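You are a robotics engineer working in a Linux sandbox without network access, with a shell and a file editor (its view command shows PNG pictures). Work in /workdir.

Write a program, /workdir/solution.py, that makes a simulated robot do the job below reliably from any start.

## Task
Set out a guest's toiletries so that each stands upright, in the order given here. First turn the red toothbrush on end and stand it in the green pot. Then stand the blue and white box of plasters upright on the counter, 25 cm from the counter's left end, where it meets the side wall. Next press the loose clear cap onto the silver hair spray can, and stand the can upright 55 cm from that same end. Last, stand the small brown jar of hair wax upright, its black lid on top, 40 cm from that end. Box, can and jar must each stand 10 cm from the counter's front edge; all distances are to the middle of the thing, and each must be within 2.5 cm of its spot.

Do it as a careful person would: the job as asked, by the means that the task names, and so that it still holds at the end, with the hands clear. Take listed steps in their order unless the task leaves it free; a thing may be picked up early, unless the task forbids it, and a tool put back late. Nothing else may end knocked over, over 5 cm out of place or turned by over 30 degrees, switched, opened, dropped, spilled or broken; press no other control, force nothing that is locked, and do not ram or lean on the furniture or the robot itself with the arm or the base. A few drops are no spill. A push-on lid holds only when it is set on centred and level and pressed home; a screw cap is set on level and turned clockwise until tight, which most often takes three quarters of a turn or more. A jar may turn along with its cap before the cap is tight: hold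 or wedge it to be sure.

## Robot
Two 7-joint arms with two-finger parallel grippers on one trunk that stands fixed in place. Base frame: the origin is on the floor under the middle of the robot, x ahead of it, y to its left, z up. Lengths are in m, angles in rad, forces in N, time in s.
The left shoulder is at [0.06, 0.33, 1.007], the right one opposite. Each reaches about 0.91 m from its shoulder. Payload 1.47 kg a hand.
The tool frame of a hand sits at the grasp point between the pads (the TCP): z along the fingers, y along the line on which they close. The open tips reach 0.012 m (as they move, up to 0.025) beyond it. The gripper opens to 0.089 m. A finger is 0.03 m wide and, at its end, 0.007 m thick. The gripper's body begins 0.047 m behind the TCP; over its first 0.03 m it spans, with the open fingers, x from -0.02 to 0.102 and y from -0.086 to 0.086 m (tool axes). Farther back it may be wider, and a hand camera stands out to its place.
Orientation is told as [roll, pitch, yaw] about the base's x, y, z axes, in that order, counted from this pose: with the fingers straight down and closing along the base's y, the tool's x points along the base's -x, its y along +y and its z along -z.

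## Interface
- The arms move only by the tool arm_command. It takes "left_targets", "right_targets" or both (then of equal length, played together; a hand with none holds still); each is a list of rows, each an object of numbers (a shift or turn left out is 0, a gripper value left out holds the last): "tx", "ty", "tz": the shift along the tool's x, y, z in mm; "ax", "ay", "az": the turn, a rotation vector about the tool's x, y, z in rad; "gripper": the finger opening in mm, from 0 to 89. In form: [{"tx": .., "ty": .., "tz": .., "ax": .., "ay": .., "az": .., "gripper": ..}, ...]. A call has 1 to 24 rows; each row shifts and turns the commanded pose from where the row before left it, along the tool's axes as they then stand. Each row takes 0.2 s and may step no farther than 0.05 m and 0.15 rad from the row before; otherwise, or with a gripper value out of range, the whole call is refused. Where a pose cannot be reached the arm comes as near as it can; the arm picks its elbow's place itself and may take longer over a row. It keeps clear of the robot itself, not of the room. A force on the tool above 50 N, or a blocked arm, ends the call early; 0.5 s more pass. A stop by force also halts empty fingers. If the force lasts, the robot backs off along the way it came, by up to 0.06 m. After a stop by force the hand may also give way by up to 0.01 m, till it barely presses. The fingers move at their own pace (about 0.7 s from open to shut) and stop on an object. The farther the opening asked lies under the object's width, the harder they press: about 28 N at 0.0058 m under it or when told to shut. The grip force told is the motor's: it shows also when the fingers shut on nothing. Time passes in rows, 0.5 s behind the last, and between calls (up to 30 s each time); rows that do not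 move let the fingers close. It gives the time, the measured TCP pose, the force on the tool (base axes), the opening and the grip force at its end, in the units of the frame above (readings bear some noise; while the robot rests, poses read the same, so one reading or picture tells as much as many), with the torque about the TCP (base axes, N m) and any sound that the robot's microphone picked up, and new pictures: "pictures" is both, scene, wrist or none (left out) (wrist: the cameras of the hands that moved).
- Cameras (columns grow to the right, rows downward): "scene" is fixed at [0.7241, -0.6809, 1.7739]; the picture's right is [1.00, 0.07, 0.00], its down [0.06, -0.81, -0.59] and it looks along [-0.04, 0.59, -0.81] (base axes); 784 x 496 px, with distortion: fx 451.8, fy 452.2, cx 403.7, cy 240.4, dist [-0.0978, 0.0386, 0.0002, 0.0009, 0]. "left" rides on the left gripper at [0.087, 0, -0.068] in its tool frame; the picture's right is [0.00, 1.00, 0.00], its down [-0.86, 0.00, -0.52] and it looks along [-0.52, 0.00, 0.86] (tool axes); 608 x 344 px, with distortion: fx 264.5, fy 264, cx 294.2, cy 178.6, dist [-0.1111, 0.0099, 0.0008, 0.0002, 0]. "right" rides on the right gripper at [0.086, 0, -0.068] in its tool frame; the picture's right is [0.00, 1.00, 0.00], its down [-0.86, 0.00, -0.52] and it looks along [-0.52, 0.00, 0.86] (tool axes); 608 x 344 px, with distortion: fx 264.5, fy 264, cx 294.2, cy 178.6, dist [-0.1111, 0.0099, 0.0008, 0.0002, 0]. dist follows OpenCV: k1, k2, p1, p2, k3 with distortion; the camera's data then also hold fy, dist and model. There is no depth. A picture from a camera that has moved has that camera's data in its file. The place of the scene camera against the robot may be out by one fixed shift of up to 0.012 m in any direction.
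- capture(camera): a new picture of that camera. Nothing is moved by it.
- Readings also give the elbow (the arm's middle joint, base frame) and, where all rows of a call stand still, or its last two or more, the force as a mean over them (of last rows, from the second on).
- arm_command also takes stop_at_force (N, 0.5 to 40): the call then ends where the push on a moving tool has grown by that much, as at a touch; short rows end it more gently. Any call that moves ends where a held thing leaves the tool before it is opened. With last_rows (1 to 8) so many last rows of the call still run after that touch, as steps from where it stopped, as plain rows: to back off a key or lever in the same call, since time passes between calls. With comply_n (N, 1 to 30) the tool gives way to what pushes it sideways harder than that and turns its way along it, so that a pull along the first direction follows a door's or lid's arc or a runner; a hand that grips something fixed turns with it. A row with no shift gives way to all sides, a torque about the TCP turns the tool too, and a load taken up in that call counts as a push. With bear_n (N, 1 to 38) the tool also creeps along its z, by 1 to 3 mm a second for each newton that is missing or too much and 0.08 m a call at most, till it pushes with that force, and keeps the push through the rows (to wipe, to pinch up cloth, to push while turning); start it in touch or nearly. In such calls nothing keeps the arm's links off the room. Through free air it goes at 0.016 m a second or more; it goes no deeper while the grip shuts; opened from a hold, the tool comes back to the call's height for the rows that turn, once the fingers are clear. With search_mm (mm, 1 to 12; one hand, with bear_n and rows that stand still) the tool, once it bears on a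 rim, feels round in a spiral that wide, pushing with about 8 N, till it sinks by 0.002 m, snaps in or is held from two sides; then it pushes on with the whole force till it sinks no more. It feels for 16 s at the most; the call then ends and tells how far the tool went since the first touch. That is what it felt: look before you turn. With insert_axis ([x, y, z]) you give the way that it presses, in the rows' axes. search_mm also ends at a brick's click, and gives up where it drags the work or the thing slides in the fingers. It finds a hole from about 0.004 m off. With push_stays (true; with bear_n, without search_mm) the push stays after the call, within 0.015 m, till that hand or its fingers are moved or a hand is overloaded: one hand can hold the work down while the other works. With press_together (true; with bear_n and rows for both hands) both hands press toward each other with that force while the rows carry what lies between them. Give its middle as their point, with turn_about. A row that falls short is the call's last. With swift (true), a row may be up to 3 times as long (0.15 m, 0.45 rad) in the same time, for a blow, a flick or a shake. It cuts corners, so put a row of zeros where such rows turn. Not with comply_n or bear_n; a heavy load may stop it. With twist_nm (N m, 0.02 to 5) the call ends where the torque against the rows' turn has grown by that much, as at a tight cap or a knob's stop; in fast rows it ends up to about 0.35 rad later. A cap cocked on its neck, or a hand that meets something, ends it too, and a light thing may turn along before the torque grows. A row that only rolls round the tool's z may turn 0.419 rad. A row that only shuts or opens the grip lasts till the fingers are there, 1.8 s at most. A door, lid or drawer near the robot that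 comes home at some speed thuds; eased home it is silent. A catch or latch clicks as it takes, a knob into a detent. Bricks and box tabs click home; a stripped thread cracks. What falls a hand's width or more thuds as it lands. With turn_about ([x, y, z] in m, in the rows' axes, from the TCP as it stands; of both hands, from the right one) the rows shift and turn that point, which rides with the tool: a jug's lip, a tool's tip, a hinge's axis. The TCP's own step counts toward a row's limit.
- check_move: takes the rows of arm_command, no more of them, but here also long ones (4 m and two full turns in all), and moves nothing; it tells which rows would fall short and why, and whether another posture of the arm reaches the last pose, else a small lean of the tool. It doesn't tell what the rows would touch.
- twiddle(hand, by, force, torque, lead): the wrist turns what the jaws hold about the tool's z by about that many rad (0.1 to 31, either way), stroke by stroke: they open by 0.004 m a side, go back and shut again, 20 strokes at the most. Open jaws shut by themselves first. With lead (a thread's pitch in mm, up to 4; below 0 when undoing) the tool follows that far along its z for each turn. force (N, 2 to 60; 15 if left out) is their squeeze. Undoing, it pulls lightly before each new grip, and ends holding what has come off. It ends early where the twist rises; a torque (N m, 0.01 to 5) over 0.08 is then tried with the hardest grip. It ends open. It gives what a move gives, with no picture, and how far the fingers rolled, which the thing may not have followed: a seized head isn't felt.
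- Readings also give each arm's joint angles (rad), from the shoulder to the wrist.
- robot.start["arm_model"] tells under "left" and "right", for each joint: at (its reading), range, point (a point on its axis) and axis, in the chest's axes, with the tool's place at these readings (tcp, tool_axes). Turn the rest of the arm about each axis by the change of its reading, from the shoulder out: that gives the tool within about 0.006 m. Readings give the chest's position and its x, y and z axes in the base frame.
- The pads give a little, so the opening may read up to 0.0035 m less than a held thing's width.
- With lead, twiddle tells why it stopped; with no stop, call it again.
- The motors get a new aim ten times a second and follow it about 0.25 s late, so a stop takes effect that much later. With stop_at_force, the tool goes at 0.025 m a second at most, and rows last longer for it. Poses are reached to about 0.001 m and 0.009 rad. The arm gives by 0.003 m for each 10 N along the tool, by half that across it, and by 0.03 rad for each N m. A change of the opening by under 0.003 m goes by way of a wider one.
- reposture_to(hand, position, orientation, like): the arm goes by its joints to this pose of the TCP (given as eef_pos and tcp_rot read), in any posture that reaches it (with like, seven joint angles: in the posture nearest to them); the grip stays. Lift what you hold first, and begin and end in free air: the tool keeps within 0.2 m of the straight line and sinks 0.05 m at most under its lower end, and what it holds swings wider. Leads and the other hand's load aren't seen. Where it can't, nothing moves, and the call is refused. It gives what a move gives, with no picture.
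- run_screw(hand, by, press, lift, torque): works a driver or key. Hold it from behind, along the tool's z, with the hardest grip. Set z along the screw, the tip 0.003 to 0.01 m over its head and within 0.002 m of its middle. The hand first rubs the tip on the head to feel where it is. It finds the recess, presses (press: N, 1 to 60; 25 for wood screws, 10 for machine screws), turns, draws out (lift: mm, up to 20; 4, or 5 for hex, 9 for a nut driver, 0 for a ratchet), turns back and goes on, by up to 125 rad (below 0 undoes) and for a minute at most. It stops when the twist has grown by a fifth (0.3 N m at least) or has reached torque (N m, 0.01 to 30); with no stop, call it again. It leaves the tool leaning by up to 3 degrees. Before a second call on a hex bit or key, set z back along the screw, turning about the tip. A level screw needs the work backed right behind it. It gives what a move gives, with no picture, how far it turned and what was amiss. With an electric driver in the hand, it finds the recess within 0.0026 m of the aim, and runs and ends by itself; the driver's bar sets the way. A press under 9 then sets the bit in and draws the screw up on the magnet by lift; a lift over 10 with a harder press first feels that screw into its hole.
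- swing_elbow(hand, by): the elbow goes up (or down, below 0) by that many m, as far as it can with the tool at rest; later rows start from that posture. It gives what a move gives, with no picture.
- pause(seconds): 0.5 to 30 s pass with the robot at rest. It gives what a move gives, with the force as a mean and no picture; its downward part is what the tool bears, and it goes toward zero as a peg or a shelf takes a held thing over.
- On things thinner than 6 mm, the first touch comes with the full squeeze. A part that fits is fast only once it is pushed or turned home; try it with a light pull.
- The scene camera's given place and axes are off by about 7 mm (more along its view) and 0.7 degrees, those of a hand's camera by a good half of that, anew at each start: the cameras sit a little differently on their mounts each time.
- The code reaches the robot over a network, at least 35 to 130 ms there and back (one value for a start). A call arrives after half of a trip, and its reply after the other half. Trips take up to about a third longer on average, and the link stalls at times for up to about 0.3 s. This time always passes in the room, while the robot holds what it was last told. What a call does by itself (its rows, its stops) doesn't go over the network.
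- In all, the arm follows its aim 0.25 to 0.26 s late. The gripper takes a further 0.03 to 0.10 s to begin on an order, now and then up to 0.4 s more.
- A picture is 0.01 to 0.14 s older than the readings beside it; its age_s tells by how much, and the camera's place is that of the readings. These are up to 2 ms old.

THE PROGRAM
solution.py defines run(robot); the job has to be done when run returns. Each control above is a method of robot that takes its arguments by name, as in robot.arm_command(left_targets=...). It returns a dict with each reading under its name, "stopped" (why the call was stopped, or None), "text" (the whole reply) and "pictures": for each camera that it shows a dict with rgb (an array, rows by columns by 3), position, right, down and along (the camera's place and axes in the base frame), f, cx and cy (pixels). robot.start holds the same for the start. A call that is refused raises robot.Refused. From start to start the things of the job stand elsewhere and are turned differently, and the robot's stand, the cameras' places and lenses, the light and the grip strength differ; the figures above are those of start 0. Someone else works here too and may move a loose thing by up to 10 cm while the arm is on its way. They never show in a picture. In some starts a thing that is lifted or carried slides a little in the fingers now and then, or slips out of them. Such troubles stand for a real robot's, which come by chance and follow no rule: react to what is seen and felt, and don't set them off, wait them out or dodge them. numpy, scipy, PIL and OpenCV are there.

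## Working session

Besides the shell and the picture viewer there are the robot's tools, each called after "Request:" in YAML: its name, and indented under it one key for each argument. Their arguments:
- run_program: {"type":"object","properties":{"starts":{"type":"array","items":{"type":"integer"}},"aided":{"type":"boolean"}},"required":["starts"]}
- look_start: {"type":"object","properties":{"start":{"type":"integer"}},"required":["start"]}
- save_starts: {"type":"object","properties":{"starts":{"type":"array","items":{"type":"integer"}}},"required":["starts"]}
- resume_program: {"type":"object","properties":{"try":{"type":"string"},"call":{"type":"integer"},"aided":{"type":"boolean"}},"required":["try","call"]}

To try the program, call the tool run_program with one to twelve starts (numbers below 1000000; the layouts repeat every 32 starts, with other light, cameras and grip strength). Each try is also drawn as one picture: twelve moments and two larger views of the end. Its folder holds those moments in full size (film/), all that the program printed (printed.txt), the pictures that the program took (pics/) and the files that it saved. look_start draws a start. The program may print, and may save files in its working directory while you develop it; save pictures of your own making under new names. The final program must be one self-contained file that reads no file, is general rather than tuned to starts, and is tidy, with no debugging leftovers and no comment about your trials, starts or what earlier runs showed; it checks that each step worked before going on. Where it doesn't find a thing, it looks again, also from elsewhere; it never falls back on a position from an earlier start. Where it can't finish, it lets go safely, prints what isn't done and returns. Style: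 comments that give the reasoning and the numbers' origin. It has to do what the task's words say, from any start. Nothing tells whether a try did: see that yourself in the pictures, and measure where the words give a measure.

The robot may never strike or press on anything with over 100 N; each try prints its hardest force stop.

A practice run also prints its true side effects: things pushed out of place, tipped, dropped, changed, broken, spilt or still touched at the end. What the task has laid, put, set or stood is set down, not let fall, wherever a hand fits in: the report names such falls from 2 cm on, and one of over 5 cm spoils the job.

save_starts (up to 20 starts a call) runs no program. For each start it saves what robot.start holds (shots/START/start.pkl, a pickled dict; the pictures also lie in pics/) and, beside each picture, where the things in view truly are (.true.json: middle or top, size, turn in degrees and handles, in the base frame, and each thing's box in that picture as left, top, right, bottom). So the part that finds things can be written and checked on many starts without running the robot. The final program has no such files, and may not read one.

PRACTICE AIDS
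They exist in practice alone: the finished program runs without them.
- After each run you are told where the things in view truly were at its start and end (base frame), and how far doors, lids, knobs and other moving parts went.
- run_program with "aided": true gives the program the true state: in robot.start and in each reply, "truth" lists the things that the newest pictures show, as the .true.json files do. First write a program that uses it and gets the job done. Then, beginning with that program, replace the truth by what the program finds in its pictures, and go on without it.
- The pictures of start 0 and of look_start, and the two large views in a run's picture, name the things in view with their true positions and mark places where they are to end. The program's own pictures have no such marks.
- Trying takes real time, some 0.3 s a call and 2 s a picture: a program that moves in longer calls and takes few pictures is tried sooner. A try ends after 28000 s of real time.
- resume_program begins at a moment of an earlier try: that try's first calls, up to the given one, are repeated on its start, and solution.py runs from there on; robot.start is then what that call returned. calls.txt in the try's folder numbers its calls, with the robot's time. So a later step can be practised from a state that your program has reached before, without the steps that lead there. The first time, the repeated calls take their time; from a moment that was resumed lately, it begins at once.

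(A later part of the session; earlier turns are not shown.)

```bash
cd /workdir; sed -n 1000,1460p solution.py
```

```text
                     patch("box", "white", 0.6, (0.08, 0.1), 0.025, face=1)],
    "box, face down": [patch("box", "bright", 0.9, (0.035, 0.06), 0.025, face=-1),
                       patch("box", "grey", 0.7, (0.014, 0.024), 0.012, face=-1)],
    "jar": [patch("jar", "black", 0.8, (0.062, 0.07), 0.02)],
    "cap": [patch("cap", "clear", 0.75, (0.01, 0.055), 0.018)],
    "can": [patch("can", "silver", 0.7, (0.02, 0.16), 0.014),
            patch("can", "white", 0.5, (0.196, 0.203), 0.004)],
    "capped can": [patch("capped can", "silver", 0.6, (0.01, 0.11), 0.014),
                   patch("capped can", "clear", 0.25, (0.17, 0.21), 0.02)],
    "brush": [patch("brush", "red", 0.95, (0.03, 0.091), 0.001),
              patch("brush", "white", 0.5, (0.1, 0.14), 0.001)],
    "handle": [patch("handle", "red", 0.95, (0.029, 0.091), 0.001)],
}


def in_camera(view, centres, axes):
    return ((centres - view.position) @ view.axes).astype(np.float32), (view.axes.T @ axes).astype(np.float32)


def visible_edges(view, edges, centres, axes):
    """For a thing at many places: the place of each edge piece that shows, and its ends in pixels."""
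    centres, axes = in_camera(view, centres, axes)
    eye = -(centres[:, None] @ axes)[:, 0]
    facing = sum((eye @ edges[:, k].T > (edges[:, 0] * edges[:, k]).sum(1)).astype(np.int8) for k in (2, 3))
    place, piece = np.nonzero(edges[np.arange(len(edges)), 4, facing])
    ends = view.pixels(edges[piece, :2] @ transposed(axes[place]) + centres[place, None])
    return place, ends[:, 0], ends[:, 1]


def edge_score(views, name, centres, axes, blur):
    """The share of the outline that the pictures bear out, and the share of it in view."""
    support, seen, whole = np.zeros((3, len(centres)))
    for view in views:
        place, begin, end = visible_edges(view, OUTLINES[name], centres, axes)
        # Pieces seen end on have no direction and count less.
        weight = np.minimum(np.hypot(*(end - begin).T) / 5, 1)
        shown = weight * sample(view.shown, (begin + end) / 2)
        support += np.bincount(place, shown * edge_support(view.field(blur), begin, end), len(centres))
        seen += np.bincount(place, shown, len(centres))
        whole += np.bincount(place, weight, len(centres)) / len(views)
    # A scrap of outline proves little, so what is out of view counts half against it.
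    return support / (np.maximum(seen, (seen + whole) / 2) + 1e-6), seen / (whole + 1e-6)


def colour_score(views, name, centres, axes):
    """1 where all of a thing's patches show their colours, down to 0. Its first patch has to be
    in view; any other that is not gives a half."""
    score = np.ones(len(centres))
    local = [in_camera(view, centres, axes) for view in views]
    if name == "box" and abs(axes[0, 2, 1]) > 0.9:
        name = "box, face up" if axes[0, 2, 1] > 0 else "box, face down"
    for k, (colour, share, points) in enumerate(PATCHES[name]):
        hits, seen = sum(sample(view.colour(colour), view.pixels(points @ transposed(turned) + shifted[:, None])).sum(1)
                         for view, (shifted, turned) in zip(views, local)).T
        score *= np.minimum((hits / share + 0.5) / (seen + 1) if k else (hits / share + 0.2) / np.maximum(seen, 4), 1)
    return score


def search(views, name, placed, trials, steps, trust=0.0):
    """The best fit of a thing and its score. placed turns parameters into centres and axes;
    the trials are parameters on a lattice with the given steps. Its colours get at least trust."""
    def edges(trials, blur):
        return edge_score(views, name, *placed(trials), blur)[0]

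    def colours(trials):
        return np.concatenate([np.maximum(colour_score(views, name, *placed(trials[k:k + 20000])), trust)
                               for k in range(0, len(trials), 20000)])

    def fine(trials):
        return edges(trials, 0.6) * colours(trials)

    # Colour is cheap and thins the field; blurred edges thin it further.
    colour = colours(trials)
    kept = np.argsort(-colour)[:int(np.clip((colour > 0.6 * colour.max()).sum(), 50, 6000))]
    trials = trials[kept[np.argsort(-edges(trials[kept], 3.0) * colour[kept])[:60]]]
    trials = (trials[:, None] + lattice(*np.outer(steps, [-1 / 3, 0, 1 / 3]))).reshape(-1, len(steps))
    rough = edges(trials, 1.5) * colours(trials)
    fits = []
    for _ in range(3):
        start = trials[np.argmax(rough)]
        rough[np.all(np.abs(trials - start) <= steps, axis=1)] = -1
        fit = climb(fine, start, np.divide(steps, 8), 3)[None]
        fits.append((fine(fit)[0], fit))
    score, fit = max(fits, key=lambda entry: entry[0])
    centres, axes = placed(fit)
    return Thing(name, centres[0], axes[0]), score


def fit_on_counter(views, thing, places, swing=np.pi, trust=0.0):
    """Fit a thing, resting as it does, at one of the places and turned by up to swing either way."""
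    def placed(trials):
        centres = np.c_[trials[:, :2], np.full(len(trials), thing.centre[2])]
        return centres, turn(2, trials[:, 2:].sum(1)) @ thing.axes

    if abs(thing.up[2]) > 0.9:
        if thing.name != "box":
            return search(views, thing.name, placed, places, [GRID, GRID], trust)
        swing = min(swing, np.pi / 2)     # half a turn leaves its outline as it was
    yaws = np.arange(-round(swing / SWING), round(swing / SWING) + 1) * SWING
    trials = np.c_[np.repeat(places, len(yaws), 0), np.tile(yaws, len(places))]
    return search(views, thing.name, placed, trials, [GRID, GRID, SWING], trust)


def fit_in_hand(views, held, tool):
    """The held cap or brush as the pictures show it, in the tool frame. Between the pads it is
    most apt to slide along its own axis; the thin brush may also be knocked askew."""
    def placed(trials):
        """From the slide along its axis, the slide across it and the turn about the closing line."""
        spin = turn(1, trials[:, 2])
        centres = apply(spin, held.centre + trials[:, :2] @ [held.up, np.cross(held.up, [0, 1, 0])])
        return tool[0] + centres @ tool[1].T, tool[1] @ spin @ held.axes

    name = "handle" if held.name == "brush" else held.name
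    centres, axes = placed(lattice(np.arange(-44, 45) * 0.0005, [0], [0]))
    scores = edge_score(views, name, centres, axes, 0.6)[0]
    if held.name == "brush":    # the cap's colour tells nothing, as the fingers show through it
        scores *= colour_score(views, name, centres, axes)
    # Chance edges that show through the clear cap score up to 0.13.
    slid = scores.max() > (GONE if held.name == "brush" else 0.16)
    best = Thing(name, centres[np.argmax(scores)], axes[0]) if slid else held.moved(*tool)
    if held.name == "brush":
        slides = np.arange(-5, 6) * 0.005
        trials = lattice(slides, slides, np.arange(-14, 15) * 0.1)
        askew, score = search(views, name, placed, trials, [0.005, 0.005, 0.1])
        if score > max(1.6 * scores.max(), SURE):
            # The far camera's error alone can put the foot 13 mm to the side; then only the slide is taken.
            was = held.moved(*tool)
            aside = np.linalg.norm(np.cross(was.up, askew.centre - askew.half[2] * askew.up - was.centre))
            best = askew if aside > 0.016 else was.moved((askew.centre - was.centre) @ was.up * was.up, np.eye(3))
    return replace(best.seen_from(*tool), name=held.name)


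def fit_in_pot(views, pot):
    """Fit the brush in the pot, by where its foot stands and where it passes the rim."""
    def placed(trials):
        up = unit(np.c_[trials[:, 2:] - trials[:, :2], np.full(len(trials), 2 * HALF["pot"][2] - POT_FLOOR)])
        across = unit(np.cross(up, [1.0, 0, 0]))
        feet = np.c_[pot.centre[:2] + trials[:, :2], np.full(len(trials), COUNTER_Z + POT_FLOOR)]
        return feet + HALF["brush"][2] * up, np.stack([across, np.cross(up, across), up], -1)

    trials = lattice(*[np.arange(-2, 3) * 0.013] * 2, *[np.arange(-5, 6) * 0.0065] * 2)
    inside = np.maximum(np.hypot(*trials[:, :2].T), np.hypot(*trials[:, 2:].T)) < 0.034
    brush, score = search(views, "brush", placed, trials[inside], [0.013, 0.013, 0.0065, 0.0065])
    return brush, 2 * score     # the pot hides half of it


def outline_is_there(view, thing):
    """Whether the outline alone fits within 4 mm of its place; colours fail where a thing is cut off."""
    centres = thing.centre + lattice(*np.outer([0.002, 0.002], range(-2, 3)), [0])
    return edge_score([view], thing.name, centres, np.tile(thing.axes, (len(centres), 1, 1)), 0.6)[0].max() > 0.13


def exposure(view, thing, others):
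    """The share of a thing that is in the picture and not behind others."""
    points = thing.balls()[:, :3]
    rays = points.T[..., None] + (view.position - points).T[..., None] * np.linspace(0.04, 1, 25)
    free = np.ones(len(points), bool)
    for other in others:
        free &= other.distance(rays).min(-1) > 0
    return np.mean(free * sample(view.shown, view.project(points)))


def find_counter(views):
    """The front edge is the line across the robot's front that has the pale top behind it and
    the darker floor or cupboard before it. The side wall's foot runs square to it from its end."""
    def along(measure, starts, directions, lengths, views=views):
        """The mean of a measure over what the pictures show of lines at the counter's height."""
        points = starts[:, None] + directions[:, None] * lengths[:, None]
        points = np.dstack([points, np.full(points.shape[:2], COUNTER_Z)])
        total, seen = 0, 0
        for view in views:
            values, shown = measure(view, points)
            total, seen = total + (shown * values).sum(1), seen + shown.sum(1)
        return total / (seen + len(lengths))

    def edges(view, points):
        pixels = view.project(points)
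        return (edge_support(view.field(1.5), pixels[:, :-1], pixels[:, 1:]),
                sample(view.shown, (pixels[:, 1:] + pixels[:, :-1]) / 2))

    def contrast(view, points):
        """The top has a level of about 1; all that lies before it is darker by 0.3 or more."""
        pixels = np.array([view.project(points + [x, 0, 0]) for x in (0.02, -0.015, -0.04)])
        behind, *before = sample(view.level, pixels)
        return (np.clip((behind - 0.6) / 0.25, 0, 1) * np.clip((behind - np.maximum(*before)) / 0.25, 0, 1),
                sample(view.shown, pixels).prod(0))

    def fronts(trials):
        return trials[:, :1] * [1, 0], turn(2, trials[:, 1])[:, :2, 1], np.linspace(-0.3, 0.4, 60)

    trials = lattice(np.arange(0.2, 0.6, 0.003), np.arange(-0.15, 0.151, 0.01))
    rough = trials[np.argmax(along(edges, *fronts(trials)) * along(contrast, *fronts(trials)))]
    # From in front, the lower edge of the top's face shows too, and would draw the line askew.
    above = [view for view in views if view.position[X] > rough[0] + 0.05] or views
    ahead, yaw = climb(lambda trials: along(edges, *fronts(trials), above), rough, [0.001, 0.004], 3)
    inward, leftward = turn(2, yaw)[:2, :2].T
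    corners = [ahead, 0] + np.arange(0.25, 0.8, 0.001)[:, None] * leftward
    # The foremost 0.27 m of the top are bare of the sink, the cloth and other straight things.
    wall = along(edges, corners, inward[None], np.linspace(0.01, 0.27, 30))
    # The joints of the wall's tiles run the same way, but the front edge does not end at them.
    before, beyond = (along(contrast, corners, leftward[None], np.linspace(0, reach, 20)) for reach in (-0.2, 0.2))
    wall *= np.clip((before - beyond) / 0.3, 0, 1)
    return Counter(corners[np.argmax(wall)], yaw), wall.max()


# ---------------------------------------------------------------------------
# What is where: kept up to date from the hands' cameras
# ---------------------------------------------------------------------------

MOVED_BY = 0.12     # someone may move a thing by 10 cm


class Trouble(Exception):
    """Something did not go as planned; the step is begun anew from what is seen now."""


class Stuck(Exception):
    """The job cannot be finished."""


def aimed(eyes, target):
    """Poses that put a hand's camera at each of the eyes and aim it at the target. The camera
    rides at [0.087, 0, -0.068] in the tool frame and looks back past the fingers by 0.54 rad."""
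    x, y, z = (eyes - target).T
    poses = np.c_[eyes, np.arctan2(y, x), 0.54 - np.arctan2(np.hypot(x, y), z), 0 * z]
    poses[:, :3] -= apply(tool_axes(poses), [0.087, 0, -0.068])
    return poses


class World:
    def __init__(self, robot):
        self.robot = robot
        readings = dict(robot.start)
        self.hands = [Hand(robot, side, readings) for side in ("left", "right")]
        self.counter = None
        self.things = {}        # all that rests on the counter, and the brush in the pot
        self.slant = {}         # from how far off and how flatly each was measured
        self.missing = set()    # not where they were last seen
        self.faint = set()      # once taken for gone though they had not moved
        self.surveyed = False   # from then on, a missing thing may have fallen any way up

    @property
    def potted(self):
        return "brush" in self.things and "brush" not in self.missing and self.things["brush"].up[2] > 0.5

    def other(self, hand):
        return self.hands[1 - self.hands.index(hand)]

    def scene(self, hand, without=(), **options):
        things = [thing for name, thing in self.things.items() if name not in without]
        return Scene(self.counter, things, self.other(hand), **options)

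    def view(self, hand, picture=None):
        picture = picture or self.robot.capture(camera=hand.side)["pictures"][hand.side]
        if hand.mount is None and hand.gap > OPEN - 0.002:
            mount, score = calibrated(View(picture, hand.measured(), hand.gap))
            hand.mount = mount if score > 0.3 else None     # the whole outline gets about 0.5
        view = View(picture, hand.measured(), hand.gap, hand.mount)
        view.hide(*self.other(hand).balls())
        return view

    def travel(self, hand, goals, cost):
        """Take an empty hand to one of the goals. False if it has no way to any."""
        ways = plan_travel(self.scene(hand), hand, goals, cost, hand.gap)
        arrived = bool(ways) and hand.move(ways[0][2][1:]) is None
        if hand.twisted and hand.pose[Z] > OVER_ALL + 0.05:     # that manoeuvre may dip by 0.05 m
            hand.straighten()
        return arrived

    def overhead(self, hand, y, from_edge=0.14):
        """Bring a hand's camera straight over the counter, about there, 0.45 m up."""
        shifts = lattice([0, -0.05, -0.1], [0, -0.06, 0.06], [0, 0.05], [0, -0.4, 0.4], [0], [0])
        goals = shifts + [self.counter.corner[0] + from_edge - 0.04, y, COUNTER_Z + 0.345, 0, 0.5, 0]
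        return self.travel(hand, goals, np.abs(shifts) @ [20, 20, 20, 2, 0, 0])

    def stand_by(self, hand):
        """Take a hand out of the other's way, to where it watches the other's half of the counter."""
        left = hand.side == "left"
        eyes = lattice([0.32, 0.26, 0.2], [0.38, 0.32] if left else [-0.52, -0.58], [1.23, 1.29])
        goals = aimed(eyes, np.r_[self.counter.place(0.13, 0.8 if left else 0.42), COUNTER_Z])
        if np.linalg.norm(goals[:, :3] - hand.pose[:3], axis=1).min() > 0.01:
            self.travel(hand, goals, 5 * np.linalg.norm(eyes - eyes[0], axis=1))

    def watch(self, hand, name):
        """Bring a free hand's camera to where it sees a thing past the other arm and the other things."""
        target = self.things[name].centre
        bearing, height, distance = lattice(HEADINGS, (0.5, 0.7, 0.9, 1.1), (0.45, 0.55, 0.38, 0.66)).T
        rays = distance[:, None] * (turn(2, bearing) @ turn(1, -height))[:, :, 0]
        points = target + rays[:, None] * np.linspace(0.2, 1, 15)[:, None]
        centres, radii = self.other(hand).balls()
        room = (np.linalg.norm(points[..., None, :] - centres, axis=-1) - radii).min((1, 2))
        for thing in self.things.values():
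            if thing.name != name:
                room = np.minimum(room, thing.distance(points.T).min(0))
        # From the other hand's side it also sees best how that one's load has slid.
        cost = 2 * np.abs(np.cos(bearing - self.other(hand).pose[HEADING]))
        cost += 20 * np.abs(distance - 0.47) + 200 * np.clip(0.05 - room, 0, None)
        self.travel(hand, aimed(target + rays, target), cost)

    def free_places(self, name, places):
        """Those of the places that are on the counter and not within another thing."""
        points = np.c_[places, np.full(len(places), COUNTER_Z + 0.02)].T
        free = (self.counter.measure(points)[0] > 0) & (self.counter.room_distance(points) > 0.01)
        for other in self.things.values():
            if other.name not in (name, "brush") and other.name not in self.missing:
                free &= other.distance(points) > 0.003
        return places[free]

    def note(self, thing, views):
        """Take over a measured place, unless a better look has told the same more exactly."""
        name, old = thing.name, self.things.get(thing.name)
        # An error in a line of sight tells the more, the longer and the flatter that line is.
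        rays = np.array([view.position - thing.centre for view in views])
        slant = np.min((rays ** 2).sum(1) / np.maximum(rays[:, Z], 0.05))
        self.missing.discard(name)
        moved = old is None or np.linalg.norm(thing.centre - old.centre) > 0.004 + 0.025 * slant
        if moved or slant < max(0.3, 1.1 * self.slant.get(name, np.inf)):
            self.things[name], self.slant[name] = thing, slant
            if name == "pot" and self.potted:
                self.things["brush"] = self.things["brush"].moved(thing.centre - old.centre, np.eye(3))

    def shows(self, view, name):
        """The share of a thing that the view should show. The can shows through the clear cap."""
        thing = self.things[name]
        loads = [hand.held.moved(*hand.measured()) for hand in self.hands if hand.held]
        others = [other for other in [*self.things.values(), *loads]
                  if other.name != name and (name, other.name) != ("can", "cap")]
        return exposure(view, thing, others) * (np.linalg.norm(thing.centre - view.position) < 0.7)

    def track(self, view, expected=None):
        """Check each thing that the view should show, and the expected one if it shows part of it.
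        Returns the names of those that are borne out."""
        seen = set()
        for name, thing in list(self.things.items()):
            shown = self.shows(view, name)
            if name == "brush" and thing.up[2] > 0.5 or shown < (0.3 if name == expected else 0.75):
                continue
            distance = np.linalg.norm(thing.centre - view.position)
            # A fallen box may hide its colours, so in its known place a good outline has to do.
            trust = 0.65 * (name == "box" and not thing.upright)
            fit, score = fit_on_counter([view], thing, thing.centre[None, :2], 0, trust)
            if score < SURE or name == expected:
                # With outline and colours still about its old place, it has at most been nudged.
                there = outline_is_there(view, thing)
                steps = round((0.027 if there and score > GONE else MOVED_BY) / GRID)
                reach = np.arange(-steps, steps + 1) * GRID
                places = self.free_places(name, thing.centre[:2] + lattice(reach, reach))
                rival, better = fit_on_counter([view], thing, places)
                if better > max(SURE if there else LIKELY + 0.03, score + 0.07):
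                    fit, score = rival, better
            if score > LIKELY:
                self.note(fit, [view])
                seen.add(name)
            elif name in self.faint:
                seen |= {name} if score > GONE else set()
            elif score < GONE and shown > 0.75 and 0.2 < distance < 0.5 and not outline_is_there(view, thing):
                self.missing.add(name)
        return seen

    def look(self, hand, expected=None):
        """Look with both cameras and return the views, the working hand's first. If neither
        bears out the expected thing, the other hand goes where it has a better view."""
        other = self.other(hand)
        own, second = self.view(hand), self.view(other)
        seen = self.track(second) | self.track(own, expected)
        if expected and expected not in seen:
            self.watch(other, expected)
            second = self.view(other)
            # A thing that is hidden counts as gone, unless that has proved wrong before.
            hidden = max(self.shows(view, expected) for view in (own, second)) < 0.75
            if expected not in self.track(second, expected) and not (hidden and expected in self.faint):
                self.missing.add(expected)
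        return own, second

    def search_counter(self, views, name):
        """The best fit of a thing anywhere on the counter's front part, in the ways it may rest."""
        lying = resting(name, turn(1, np.pi / 2))
        ways = [(lying if name == "brush" else resting(name, np.eye(3)), 1.0)]
        places = self.counter.place(*lattice(np.arange(0, 0.42, GRID), np.arange(0.01, 1.2, GRID)).T)
        if self.surveyed and name not in ("brush", "pot"):
            # The outlines of these are much alike, so the likelier ones get the benefit of a doubt.
            ways += [(lying, 0.9)]
            ways += [(resting(name, turn(0, lean)), 0.9) for lean in LYING if name == "box"]
            ways += [(resting(name, turn(1, np.pi)), 0.75)] if name == "jar" else []
        places = self.free_places(name, places)
        # So does a place near the last known one, over a chance likeness among the things at the back.
        far = np.zeros(len(places), bool)
        if name in self.things:
            far = np.linalg.norm(places - self.things[name].centre[:2], axis=1) > 0.2
        fits = [(*fit_on_counter(views, thing, some), weight * doubt) for thing, weight in ways
                for some, doubt in ((places[~far], 1.0), (places[far], 0.75)) if len(some)]
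        if self.surveyed and name == "brush":
            fits.append((*fit_in_pot(views, self.things["pot"]), 1.0))
        return max(((thing, score * weight) for thing, score, weight in fits), key=lambda fit: fit[1])

    def join_cap(self, views):
        """If the can fits better with the cap on than without, the two are one thing from now on."""
        can = self.things["can"]
        (_, bare), (capped, score) = (fit_on_counter(views, resting(name, can.axes), can.centre[None, :2], 0)
                                      for name in ("can", "capped can"))
        if score < max(bare, LIKELY):
            return False
        del self.things["can"], self.things["cap"]
        self.missing -= {"can", "cap"}
        self.note(capped, views)
        return True

    def find(self, views, names):
        """Search the views for these things. Returns whether none is missing any more."""
        for name in names:
            if name == "cap" and self.surveyed and self.join_cap(views):
                continue
            thing, score = self.search_counter(views, name)
            self.missing.add(name)
            if score > LIKELY:
                self.slant.pop(name, None)
                self.note(thing, views)
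        return not self.missing

    def find_missing(self):
        """Look from one place after another, nearest first, until nothing is missing."""
        if not self.missing:
            return
        lost = [self.things[name] for name in self.missing if name in self.things]
        middle = np.mean([thing.centre[Y] for thing in lost]) if lost else 0.0
        measured = [thing for thing in lost if thing.name in self.slant]
        if "capped can" in self.missing:
            # A fall may have knocked the cap off.
            capped = self.things.pop("capped can")
            self.things.update(can=replace(capped, name="can"), cap=replace(capped, name="cap"))
            self.missing ^= {"capped can", "can", "cap"}
        views = []
        for aside, from_edge in ((0.1, 0.14), (-0.1, 0.14), (0, 0.26), (0, 0.04), (0.3, 0.2), (-0.3, 0.2)):
            y = min(middle + aside, self.counter.corner[1] - 0.2)
            hand = self.hands[0 if y > -0.12 else 1]
            if abs(self.other(hand).pose[Y] - y) < 0.35:
                self.stand_by(self.other(hand))
            if self.overhead(hand, y, from_edge):
                views.append(self.view(hand))
                if len(views) > 1 and self.find(views[-2:], sorted(self.missing)):
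                    self.faint |= {old.name for old in measured if old.name in self.things
                                   and np.linalg.norm(self.things[old.name].centre - old.centre) < 0.008}
                    return
        raise Stuck("cannot find the " + " and the ".join(sorted(self.missing)))

    def survey(self):
        """Find the counter and the things, from where the hands start and from three more places."""
        views = [self.view(hand, self.robot.start["pictures"][hand.side]) for hand in self.hands]
        self.counter, _ = find_counter(views)
        left, right = self.hands
        for hand, y in ((right, -0.34), (left, 0.04), (left, 0.26)):
            if self.overhead(hand, y):
                views.append(self.view(hand))
        self.counter, score = find_counter(views)
        if score < GONE:
            raise Stuck("cannot find the counter's front edge and the side wall")
        self.find(views, ["pot", "jar", "box", "can", "cap", "brush"])
        self.find_missing()
        self.surveyed = True
```

```bash
cd /workdir; sed -n 1460,1942p solution.py
```

```text
# ---------------------------------------------------------------------------
# The job
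# ---------------------------------------------------------------------------

ATTEMPTS = 10       # for each step
ON_SPOT = 0.016     # of the task's 0.025, the rest is left for the cameras' error
TOUCH = 2.5         # well over the force reading's noise of 0.5
PRESS = 16          # the cap snaps on at 10 to 13; from about 17 on, the pads slide on it


@dataclass
class Goal:
    """Where a held thing is to go. poses(held) gives the hand's end poses and their costs."""
    place: np.ndarray
    poses: object
    rise: float = LIFT      # the way ends this far above, and the rest is felt for
    into: tuple = ()        # the thing that it goes into or onto


class NoWay(Trouble):
    def __init__(self, name, goal):
        super().__init__(f"neither hand can bring the {name} to its place")
        self.name, self.goal = name, goal


class Job:
    def __init__(self, robot):
        self.world = World(robot)
        self.things = self.world.things
        self.cap_holds = False
        self.cap_in_doubt = False       # it has been lost from sight, and may be upside down
        self.blind = {"pot": [], "can": []}     # headings at which the hand over it could not make it out

    # --- Goals -------------------------------------------------------------

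    def spot(self, name):
        return self.world.counter.place(FROM_EDGE, FROM_WALL[name])

    def onto_spot(self, name):
        """The task's spot or, if something stands close by, a place as near to it as may be."""
        shifts = np.vstack([[0, 0], 0.012 * turn(2, np.arange(8) * np.pi / 4)[:, :2, 0]])

        def poses(held):
            ends = holding_poses(held, self.spot(name) + shifts)
            cost = np.repeat(300 * np.hypot(*shifts.T), len(HEADINGS))
            # The box looks best with its face to the front.
            return ends, cost + (name == "box") * 0.5 * np.abs(np.cos(ends[:, HEADING] - self.world.counter.yaw))
        return Goal(self.spot(name), poses)

    def aside(self, name, near=None, away=(), any_way_up=False):
        """A place with room all round, off the task's spots and well away from some other
        places, as near as may be to where the thing is or to a given place."""
        from_edge, from_wall = lattice(np.arange(0.08, 0.27, 0.03), np.arange(0.12, 1.05, 0.03)).T
        beside_sink = (from_edge < 0.18) | (from_wall < 0.55)
        places = self.world.counter.place(from_edge[beside_sink], from_wall[beside_sink])
        taken = [thing.centre[:2] for other, thing in self.things.items() if other != name]
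        taken += [self.spot(other) for other in FROM_WALL]
        wanted = [0.16 if "brush" in (name, other) else 0.11 for other in self.things if other != name]
        wanted += [0.11] * len(FROM_WALL) + [0.2] * len(away)
        lack = np.clip(wanted - np.linalg.norm(places[:, None] - [*taken, *away], axis=2), 0, None)
        if near is None:
            near = self.holder(name).pose[:2] if self.holder(name) else self.things[name].centre[:2]
        cost = 5 * np.linalg.norm(places - near, axis=1) + 60 * lack.max(1)
        best = np.argsort(cost)[:8]
        leans = (0, *LYING, np.pi) if any_way_up else (0,)
        # The brush cannot stand, and no hand turns a thing over in one go.
        if name == "brush" or self.upside_down(name):
            leans = LYING

        def poses(held):
            ends = np.vstack([holding_poses(held, places[best], lean=lean) for lean in leans])
            return ends, np.repeat(np.add.outer(np.abs(leans), cost[best]), len(HEADINGS)) + np.abs(ends[:, TILT])
        return Goal(places[best[0]], poses)

    def blindness(self, name, ends):
        """A cost on poses like those in which the arm may have hidden this thing from the cameras."""
        return 4.0 * (np.abs(wrap(ends[:, HEADING, None] - self.blind[name])) < 0.7).sum(1)

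    def into_pot(self):
        """Let go upright, the brush would fall against the rim and its foot skid across the pot.
        So it is set in leaning by 0.12 rad and off centre, which brings it within 2 mm of the rim."""
        def poses(held):
            ends = []
            for lean in (-0.12, 0.12):
                leaning = holding_poses(held, self.things["pot"].centre[:2], COUNTER_Z + POT_FLOOR, lean)
                # The shaft stands 17 mm off the pot's middle and passes the rim 11 mm farther out.
                # It runs 4 mm behind the brush's middle, on the side that lay on the counter.
                axes = tool_axes(leaning)[:, :2]
                leaning[:, :2] += 0.028 * unit(axes @ held.up) - 0.004 * axes[..., 2]
                ends.append(leaning)
            ends = np.vstack(ends)
            return ends, np.abs(ends[:, TILT]) + self.blindness("pot", ends)
        # Its foot passes 25 mm over the rim, which allows for a slide in the fingers.
        return Goal(self.things["pot"].centre[:2], poses, 2 * HALF["pot"][2] - POT_FLOOR + 0.025, ("pot",))

    def onto_can(self):
        def poses(held):
            ends = holding_poses(held, self.things["can"].centre[:2], COUNTER_Z + CAP_SEAT)
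            return ends, self.blindness("can", ends)
        return Goal(self.things["can"].centre[:2], poses, 2 * HALF["can"][2] - CAP_SEAT + 0.025, ("can",))

    # --- Taking hold -------------------------------------------------------

    def upside_down(self, name):
        return name in self.things and self.things[name].up[2] < -0.7

    def holder(self, name):
        return next((hand for hand in self.world.hands if hand.held and hand.held.name == name), None)

    def plan_pick(self, hand, name, goal, without):
        """The best grasp from which the thing can go on to its goal, and the route to above it."""
        thing, world = self.things[name], self.world
        grasps = grasps_of(thing, goal.into)
        gap = grasps[0].opening
        poses = np.array([grasp.pose for grasp in grasps])
        top = thing.centre[2] + thing.depth()
        rise = np.maximum(0.05, top + HOVER + lowest_tip(poses[:, TILT], gap) - poses[:, Z])
        descent = subdivide(np.stack([raised(poses, rise), poses], 1), 0.02, 1)
        cost = tightness(world.scene(hand, without, near=(name,)).hand_clearance(descent, gap), begins_tight=False)
        cost += [grasp.cost for grasp in grasps]
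        ways = plan_travel(world.scene(hand, without), hand, raised(poses, rise), cost, gap, poses[:, None])
        best, tried = (np.inf, None, None), set()
        for total, i, route, joints in ways:
            kind = tuple(np.round(poses[i, HEADING:] * [1, 20, 20]))     # like grasps fare alike
            if kind in tried:
                continue
            tried.add(kind)
            grasp = replace(grasps[i], pose=raised(route[-1], -rise[i]))
            carry = plan_carry(world.scene(hand, (name, *without), reserve=True), hand, joints, grasp.pose,
                               grasp.held, grasp.width, *goal.poses(grasp.held), goal.rise, goal.into)
            if carry and total + carry[0] < best[0]:
                best = total + carry[0], grasp, route
            if len(tried) >= (4 if best[1] else 24):
                break
        return best[1:]

    def expect(self, thing, within):
        """Raise unless a thing was seen where it was, and that close."""
        if thing.name in self.world.missing:
            raise Trouble(f"the {thing.name} is not where it was")
        now = self.things[thing.name]
        if np.linalg.norm(now.centre - thing.centre) > within or np.trace(now.axes.T @ thing.axes) < 2.9:
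            raise Trouble(f"the {thing.name} has moved")
        return now

    def choose(self, name, goal, without=()):
        """Hand, grasp and route to take a thing to its goal, were some others not there; or None."""
        # The hand on whose side the thing and its goal lie gets the first try.
        for hand in self.world.hands[::1 if self.things[name].centre[Y] + goal.place[Y] > -0.1 else -1]:
            self.world.stand_by(self.world.other(hand))
            if hand.twisted:
                self.world.overhead(hand, np.clip(hand.pose[Y], -0.34, 0.2))
            grasp, route = self.plan_pick(hand, name, goal, without)
            if grasp:
                return hand, grasp, route
        return None

    def make_way(self, name, goal):
        """No hand can take a thing to its goal: move it or a neighbour aside, or bring the two closer."""
        if name == "brush":
            goal = self.aside(name)
            if self.choose(name, goal):
                return self.put(name, goal)
        ends = np.array([self.things[name].centre[:2], goal.place])
        for other in [other for other in self.things if other not in (name, "brush", "pot", *goal.into)]:
            close = np.linalg.norm(ends - self.things[other].centre[:2], axis=1).min() < 0.2
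            if close and self.choose(name, goal, without=(other,)):
                steps = len(self.steps_left())
                self.put(other, self.aside(other, away=ends))
                if len(self.steps_left()) > steps:
                    # The neighbour is to go back to its spot next, so this one has to leave first.
                    self.put(name, self.aside(name))
                return None
        if np.linalg.norm(ends[0] - ends[1]) > 0.2 or "can" not in goal.into:
            return self.put(name, self.aside(name, near=goal.place))
        return self.put("can", self.aside("can", near=self.spot("capped can"), away=ends[1:]))

    def pick(self, name, goal):
        self.empty_hands()
        world, thing = self.world, self.things[name]
        choice = self.choose(name, goal)
        if choice is None:
            raise NoWay(name, goal)
        hand, grasp, route = choice

        hand.grip(grasp.opening)
        known = dict(self.things)
        if route[-2, Z] > route[-1, Z] + 0.04:
            self.go(hand, route[1:-1])
            world.look(hand)
            for other in known.values():
                self.expect(other, 0.02)
            route = route[-2:]
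        self.go(hand, route[1:])
        world.look(hand, name)
        for other in known.values():
            self.expect(other, 0.02)

        # The grasp follows what the close look tells.
        now = self.things[name]
        swing = now.axes @ thing.axes.T
        pose = grasp.pose.copy()
        pose[:3] = now.centre + swing @ (pose[:3] - thing.centre)
        pose[HEADING] += np.arctan2(swing[1, 0], swing[0, 0])
        hover = raised(pose, hand.pose[Z] - pose[Z])
        self.go(hand, [hover])
        if name == "cap" and self.cap_in_doubt and now.upright:
            self.feel_for_top(hand, now)
            hand.grip(grasp.opening)
        try:
            self.close_on(hand, now, pose, grasp)
        except Trouble:
            hand.grip(grasp.opening)
            hand.move([hover], 0.02)
            raise
        return hand

    def feel_for_top(self, hand, cap):
        """The clear cap looks the same either way up, so the shut tips feel whether they go into it."""
        hover, inside = hand.pose, hand.pose.copy()
        inside[:3] = cap.centre - tip_reach(0) * tool_axes(hover)[:, 2]
        inside[Z] = cap.centre[Z] + cap.half[Z] + lowest_tip(hover[TILT], 0) - 0.008
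        hand.grip(0)
        self.go(hand, [raised(inside, 0.02)], 0.01)
        closed = hand.feel(inside, TOUCH)
        self.go(hand, [raised(inside, 0.02), hover], 0.01)
        if not closed:
            self.things["cap"] = replace(cap, axes=cap.axes @ turn(1, np.pi))
            raise Trouble("the cap stands upside down")
        self.cap_in_doubt = False

    def close_on(self, hand, thing, pose, grasp):
        if hand.feel(raised(pose, 0.003), 4, 0.01):
            self.world.missing.add(thing.name)
            raise Trouble(f"the hand met something on its way down to the {thing.name}")
        self.world.track(self.world.view(hand), thing.name)
        self.expect(thing, 0.008)
        if thing.name == "brush":
            # Tips that are 3 mm up ride over the thin neck, so they feel for the counter and
            # keep in light touch with it (0.5 mm makes under 2 N).
            hand.grip(grasp.width + 0.007)
            hand.feel(raised(pose, -0.008), 2, 0.002)
            hand.move([raised(hand.pose, -0.0005)])
        else:
            hand.move([pose])
        hand.grip(0)
        # The pads give by up to 3.5 mm.
        if not max(grasp.width - 0.007, 0.003) < hand.gap < grasp.width + 0.008:
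            self.world.missing.add(thing.name)
            raise Trouble(f"the fingers missed the {thing.name}")
        held = grasp.held.moved(pose[:3], tool_axes(pose)).seen_from(*hand.measured())
        held.centre[1] = grasp.held.centre[1]       # the fingers centre it
        hand.held, hand.width = held, hand.gap
        del self.things[thing.name]

    # --- Carrying and setting down -----------------------------------------

    def go(self, hand, route, *steps, **options):
        stopped = hand.move(route, *steps, **options)
        self.check_hold(hand)
        if stopped:
            raise Trouble(f"the {hand.side} arm was stopped: {stopped}")

    def check_hold(self, hand):
        """Raise if the fingers have closed up, as the held thing is gone then."""
        if hand.held and hand.gap < 0.6 * hand.width:
            name = hand.held.name
            self.let_go(hand)
            self.world.missing.add(name)
            raise Trouble(f"the {name} slipped out of the fingers")

    def carry(self, hand, goal):
        """Bring the held thing over its goal, allowing for slides in the fingers and for things
        that were moved meanwhile. Returns the end pose, which then lies straight below."""
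        world = self.world
        for _ in range(5):
            world.stand_by(world.other(hand))
            plan = plan_carry(world.scene(hand), hand, hand.joints, hand.pose, hand.held, hand.width,
                              *goal.poses(hand.held), goal.rise, goal.into)
            if plan is None:
                raise Trouble(f"no way to carry the {hand.held.name}")
            _, route, end = plan
            chosen = np.argmin(np.abs(wrap(goal.poses(hand.held)[0] - end)).sum(1))
            known = dict(self.things)
            self.go(hand, route[1:2], 0.015)
            self.go(hand, route[2:-1], 0.02, 0.1)
            # A thing that has slid down in the fingers meets what is under it early.
            if hand.feel(route[-1], 6, 0.02):
                self.go(hand, [raised(hand.pose, LIFT)], 0.015)
            self.check_hold(hand)
            views = world.look(hand, *goal.into)
            if world.missing.intersection(goal.into):
                self.blind[goal.into[0]].append(end[HEADING])
                raise Trouble(f"the {goal.into[0]} is not where it was")
            if goal.into:
                # The hand's own camera sees the cap well, but the thin brush only edge on.
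                hand.held = fit_in_hand(views[:1 + (hand.held.name == "brush")], hand.held, hand.measured())
            change = wrap(goal.poses(hand.held)[0][chosen] - end)
            shifted = max(np.linalg.norm(self.things[name].centre - known[name].centre) for name in known)
            if np.linalg.norm(change[:2]) < 0.008 and abs(change[TILT]) < 0.06 and shifted < 0.015:
                end = end + change
                self.go(hand, [raised(end, hand.pose[Z] - end[Z])], 0.003, 0.03)
                return end
        raise Trouble(f"the {hand.held.name} does not come to rest over its place")

    def let_go(self, hand):
        """Open the fingers and draw back. The thing is taken to be where it was held."""
        thing = hand.held.moved(*hand.measured())
        hand.grip(hand.width + 0.025)
        hand.held = None
        self.things[thing.name] = thing
        self.world.slant.pop(thing.name, None)
        return thing

    def set_down(self, hand, end, goal):
        """Lower the held thing until it rests, let go, and withdraw."""
        touched = hand.feel(raised(end, -0.03), TOUCH)
        self.check_hold(hand)
        for name in goal.into:
            # The last chance to see that it was moved meanwhile.
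            centre = self.things[name].centre
            self.world.track(self.world.view(self.world.other(hand)), name)
            touched &= name not in self.world.missing and np.linalg.norm(self.things[name].centre - centre) < 0.015
        if not touched or hand.pose[Z] > end[Z] + 0.03:
            hand.move([raised(end, goal.rise)], 0.015)
            raise Trouble(f"the {hand.held.name} did not come down on its place")
        away = withdrawn(hand.pose, hand.held)
        thing = self.let_go(hand)
        self.go(hand, [away], 0.02)
        return thing

    def put(self, name, goal):
        """Move a thing to a goal on the counter, and see that it rests there."""
        hand = self.holder(name) or self.pick(name, goal)
        thing = self.set_down(hand, self.carry(hand, goal), goal)
        self.things[name] = settled(thing)
        self.world.look(hand, name)

    # --- The steps ---------------------------------------------------------

    def pot_brush(self):
        goal = self.into_pot()
        hand = self.holder("brush") or self.pick("brush", goal)
        end = self.carry(hand, goal)
        # The foot goes in at the pot's middle, which best allows for an unseen turn in the fingers.
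        # The slanting way down is aimed at 30 mm under the pot's floor, and so 4 mm farther out.
        outward = np.pad(unit((tool_axes(end) @ hand.held.up)[:2]), (0, 4))
        self.go(hand, [hand.pose - 0.017 * outward], 0.004)
        self.set_down(hand, end + 0.004 * outward, goal)
        self.see_into_pot(hand)

    def see_into_pot(self, hand):
        """The red handle in the pot shows only from above, and from some places the head hides it."""
        world = self.world
        world.stand_by(world.other(hand))
        for aside in (0, 0.08, -0.08):
            pot = self.things["pot"].centre
            world.overhead(hand, pot[Y] + aside, world.counter.measure(pot)[0])
            view = world.view(hand)
            world.track(view, "pot")
            world.find([view], ["brush"])
            if world.potted:
                return

    def stand(self, name):
        for other in [other for other in ("can", "capped can", "cap", "jar", "box") if other in self.things]:
            balls = self.things[other].balls()
            room = (standing(name, self.spot(name)).distance(balls[:, :3].T) - balls[:, 3]).min()
            if other != name and not self.holder(name) and room < -0.004:
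                self.put(other, self.aside(other))
        self.put(name, self.aside(name) if self.upside_down(name) else self.onto_spot(name))

    def cap_can(self):
        for name in ("can", "cap", "capped can"):
            if name in self.things and not self.things[name].upright:
                return self.put(name, self.aside(name))
        if "capped can" in self.things:
            # The cap has come down on the can, or the can has fallen, so it may be loose.
            return self.press_home(self.pick("capped can", self.onto_spot("capped can")))
        goal = self.onto_can()
        hand = self.holder("cap") or self.pick("cap", goal)
        end = self.carry(hand, goal)
        touched = hand.feel(raised(end, -0.025), 3)
        self.check_hold(hand)
        # The cap first meets the can 2 mm above its seat, or up to 20 mm sooner if it has slid unseen
        # in the fingers. Higher up than that, it is on the can's shoulder or on the button.
        if not touched or hand.pose[Z] > end[Z] + 0.025:
            self.go(hand, [raised(end, goal.rise)], 0.01)
            raise Trouble("the cap did not go onto the can")
        tool = hand.measured()
        hand.held = standing("capped can", hand.held.moved(*tool).centre).seen_from(*tool)
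        del self.things["can"]
        return self.press_home(hand)

    def press_home(self, hand):
        """Press the cap down and try it: it is home if the can's weight of 1.6 N comes up with it."""
        can = standing("can", hand.held.moved(*hand.measured()).centre)
        hand.feel(raised(hand.pose, -0.022), PRESS, 0.001)
        self.check_hold(hand)
        position, axes = hand.measured()
        hand.held = standing("capped can", can.centre).seen_from(position, axes)
        self.go(hand, [raised(hand.pose, position[Z] + LIFT - hand.pose[Z])], 0.005)
        self.cap_holds = hand.load() > 0.9
        if not self.cap_holds:
            cap = standing("cap", can.centre).moved(CAP_SEAT * UP, np.eye(3))
            hand.held, self.things["can"] = cap.seen_from(position, axes), can
            self.go(hand, [raised(hand.pose, self.onto_can().rise - LIFT)], 0.01)
            raise Trouble("the cap does not hold on the can")

    def stands(self, name):
        thing = self.things.get(name)
        return (thing is not None and thing.upright and name not in self.world.missing
                and np.linalg.norm(thing.centre[:2] - self.spot(name)) < ON_SPOT)

    def steps_left(self):
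        steps = [("stand the toothbrush in the pot", self.world.potted, self.pot_brush),
                 ("stand the box on its spot", self.stands("box"), lambda: self.stand("box")),
                 ("press the cap onto the can", self.cap_holds, self.cap_can),
                 ("stand the can on its spot", self.stands("capped can"), lambda: self.stand("capped can")),
                 ("stand the jar on its spot", self.stands("jar"), lambda: self.stand("jar"))]
        return [(what, action) for what, done, action in steps if not done]

    def empty_hands(self):
        """Put down whatever is held: close by if there is a way, else straight below."""
        for hand in self.world.hands:
            try:
                if hand.held:
                    self.put(hand.held.name, self.aside(hand.held.name, any_way_up=True))
            except Trouble:
                if hand.held:
                    hand.feel(raised(hand.pose, COUNTER_Z - hand.pose[Z]), TOUCH)
                    self.world.missing.add(self.let_go(hand).name)
                    hand.move([raised(hand.pose, 0.06)], 0.02)

    def last_look(self):
        """With both hands clear above the counter, check everything once more."""
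        world, (left, right) = self.world, self.world.hands
        self.see_into_pot(right)
        world.stand_by(right)
        world.overhead(left, self.spot("jar")[1])
        view = world.view(left)
        world.missing |= {"box", "capped can", "jar"} - world.track(view)

    def run(self):
        world, attempts = self.world, {}
        world.survey()
        checked = False
        while True:
            if world.missing:
                self.empty_hands()
                self.cap_holds &= "capped can" not in world.missing
                self.cap_in_doubt |= bool(world.missing & {"cap", "capped can"})
                world.find_missing()
            steps = self.steps_left()
            if checked and not steps:
                return
            what, action = steps[0] if steps else ("check the result", self.last_look)
            attempts[what] = attempts.get(what, 0) + 1
            if attempts[what] > ATTEMPTS:
                raise Stuck(f"too many attempts to {what}")
            try:
                try:
                    action()
                except NoWay as blocked:
                    self.make_way(blocked.name, blocked.goal)
            except Trouble as trouble:
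                print(f"Starting anew, as {trouble}.")
                # What fails twice with one grasp is tried with a fresh one.
                if attempts[what] % 2 == 0:
                    self.empty_hands()
            checked = not steps and not world.missing


def run(robot):
    job = Job(robot)
    try:
        job.run()
        print("Done: the toothbrush stands in the pot, and box, capped can and jar stand on their spots.")
    except (Stuck, robot.Refused) as reason:
        job.empty_hands()
        left = "; ".join(what for what, _ in job.steps_left()) or "the last check"
        print(f"Stopped: {reason}. Not done: {left}.")
```

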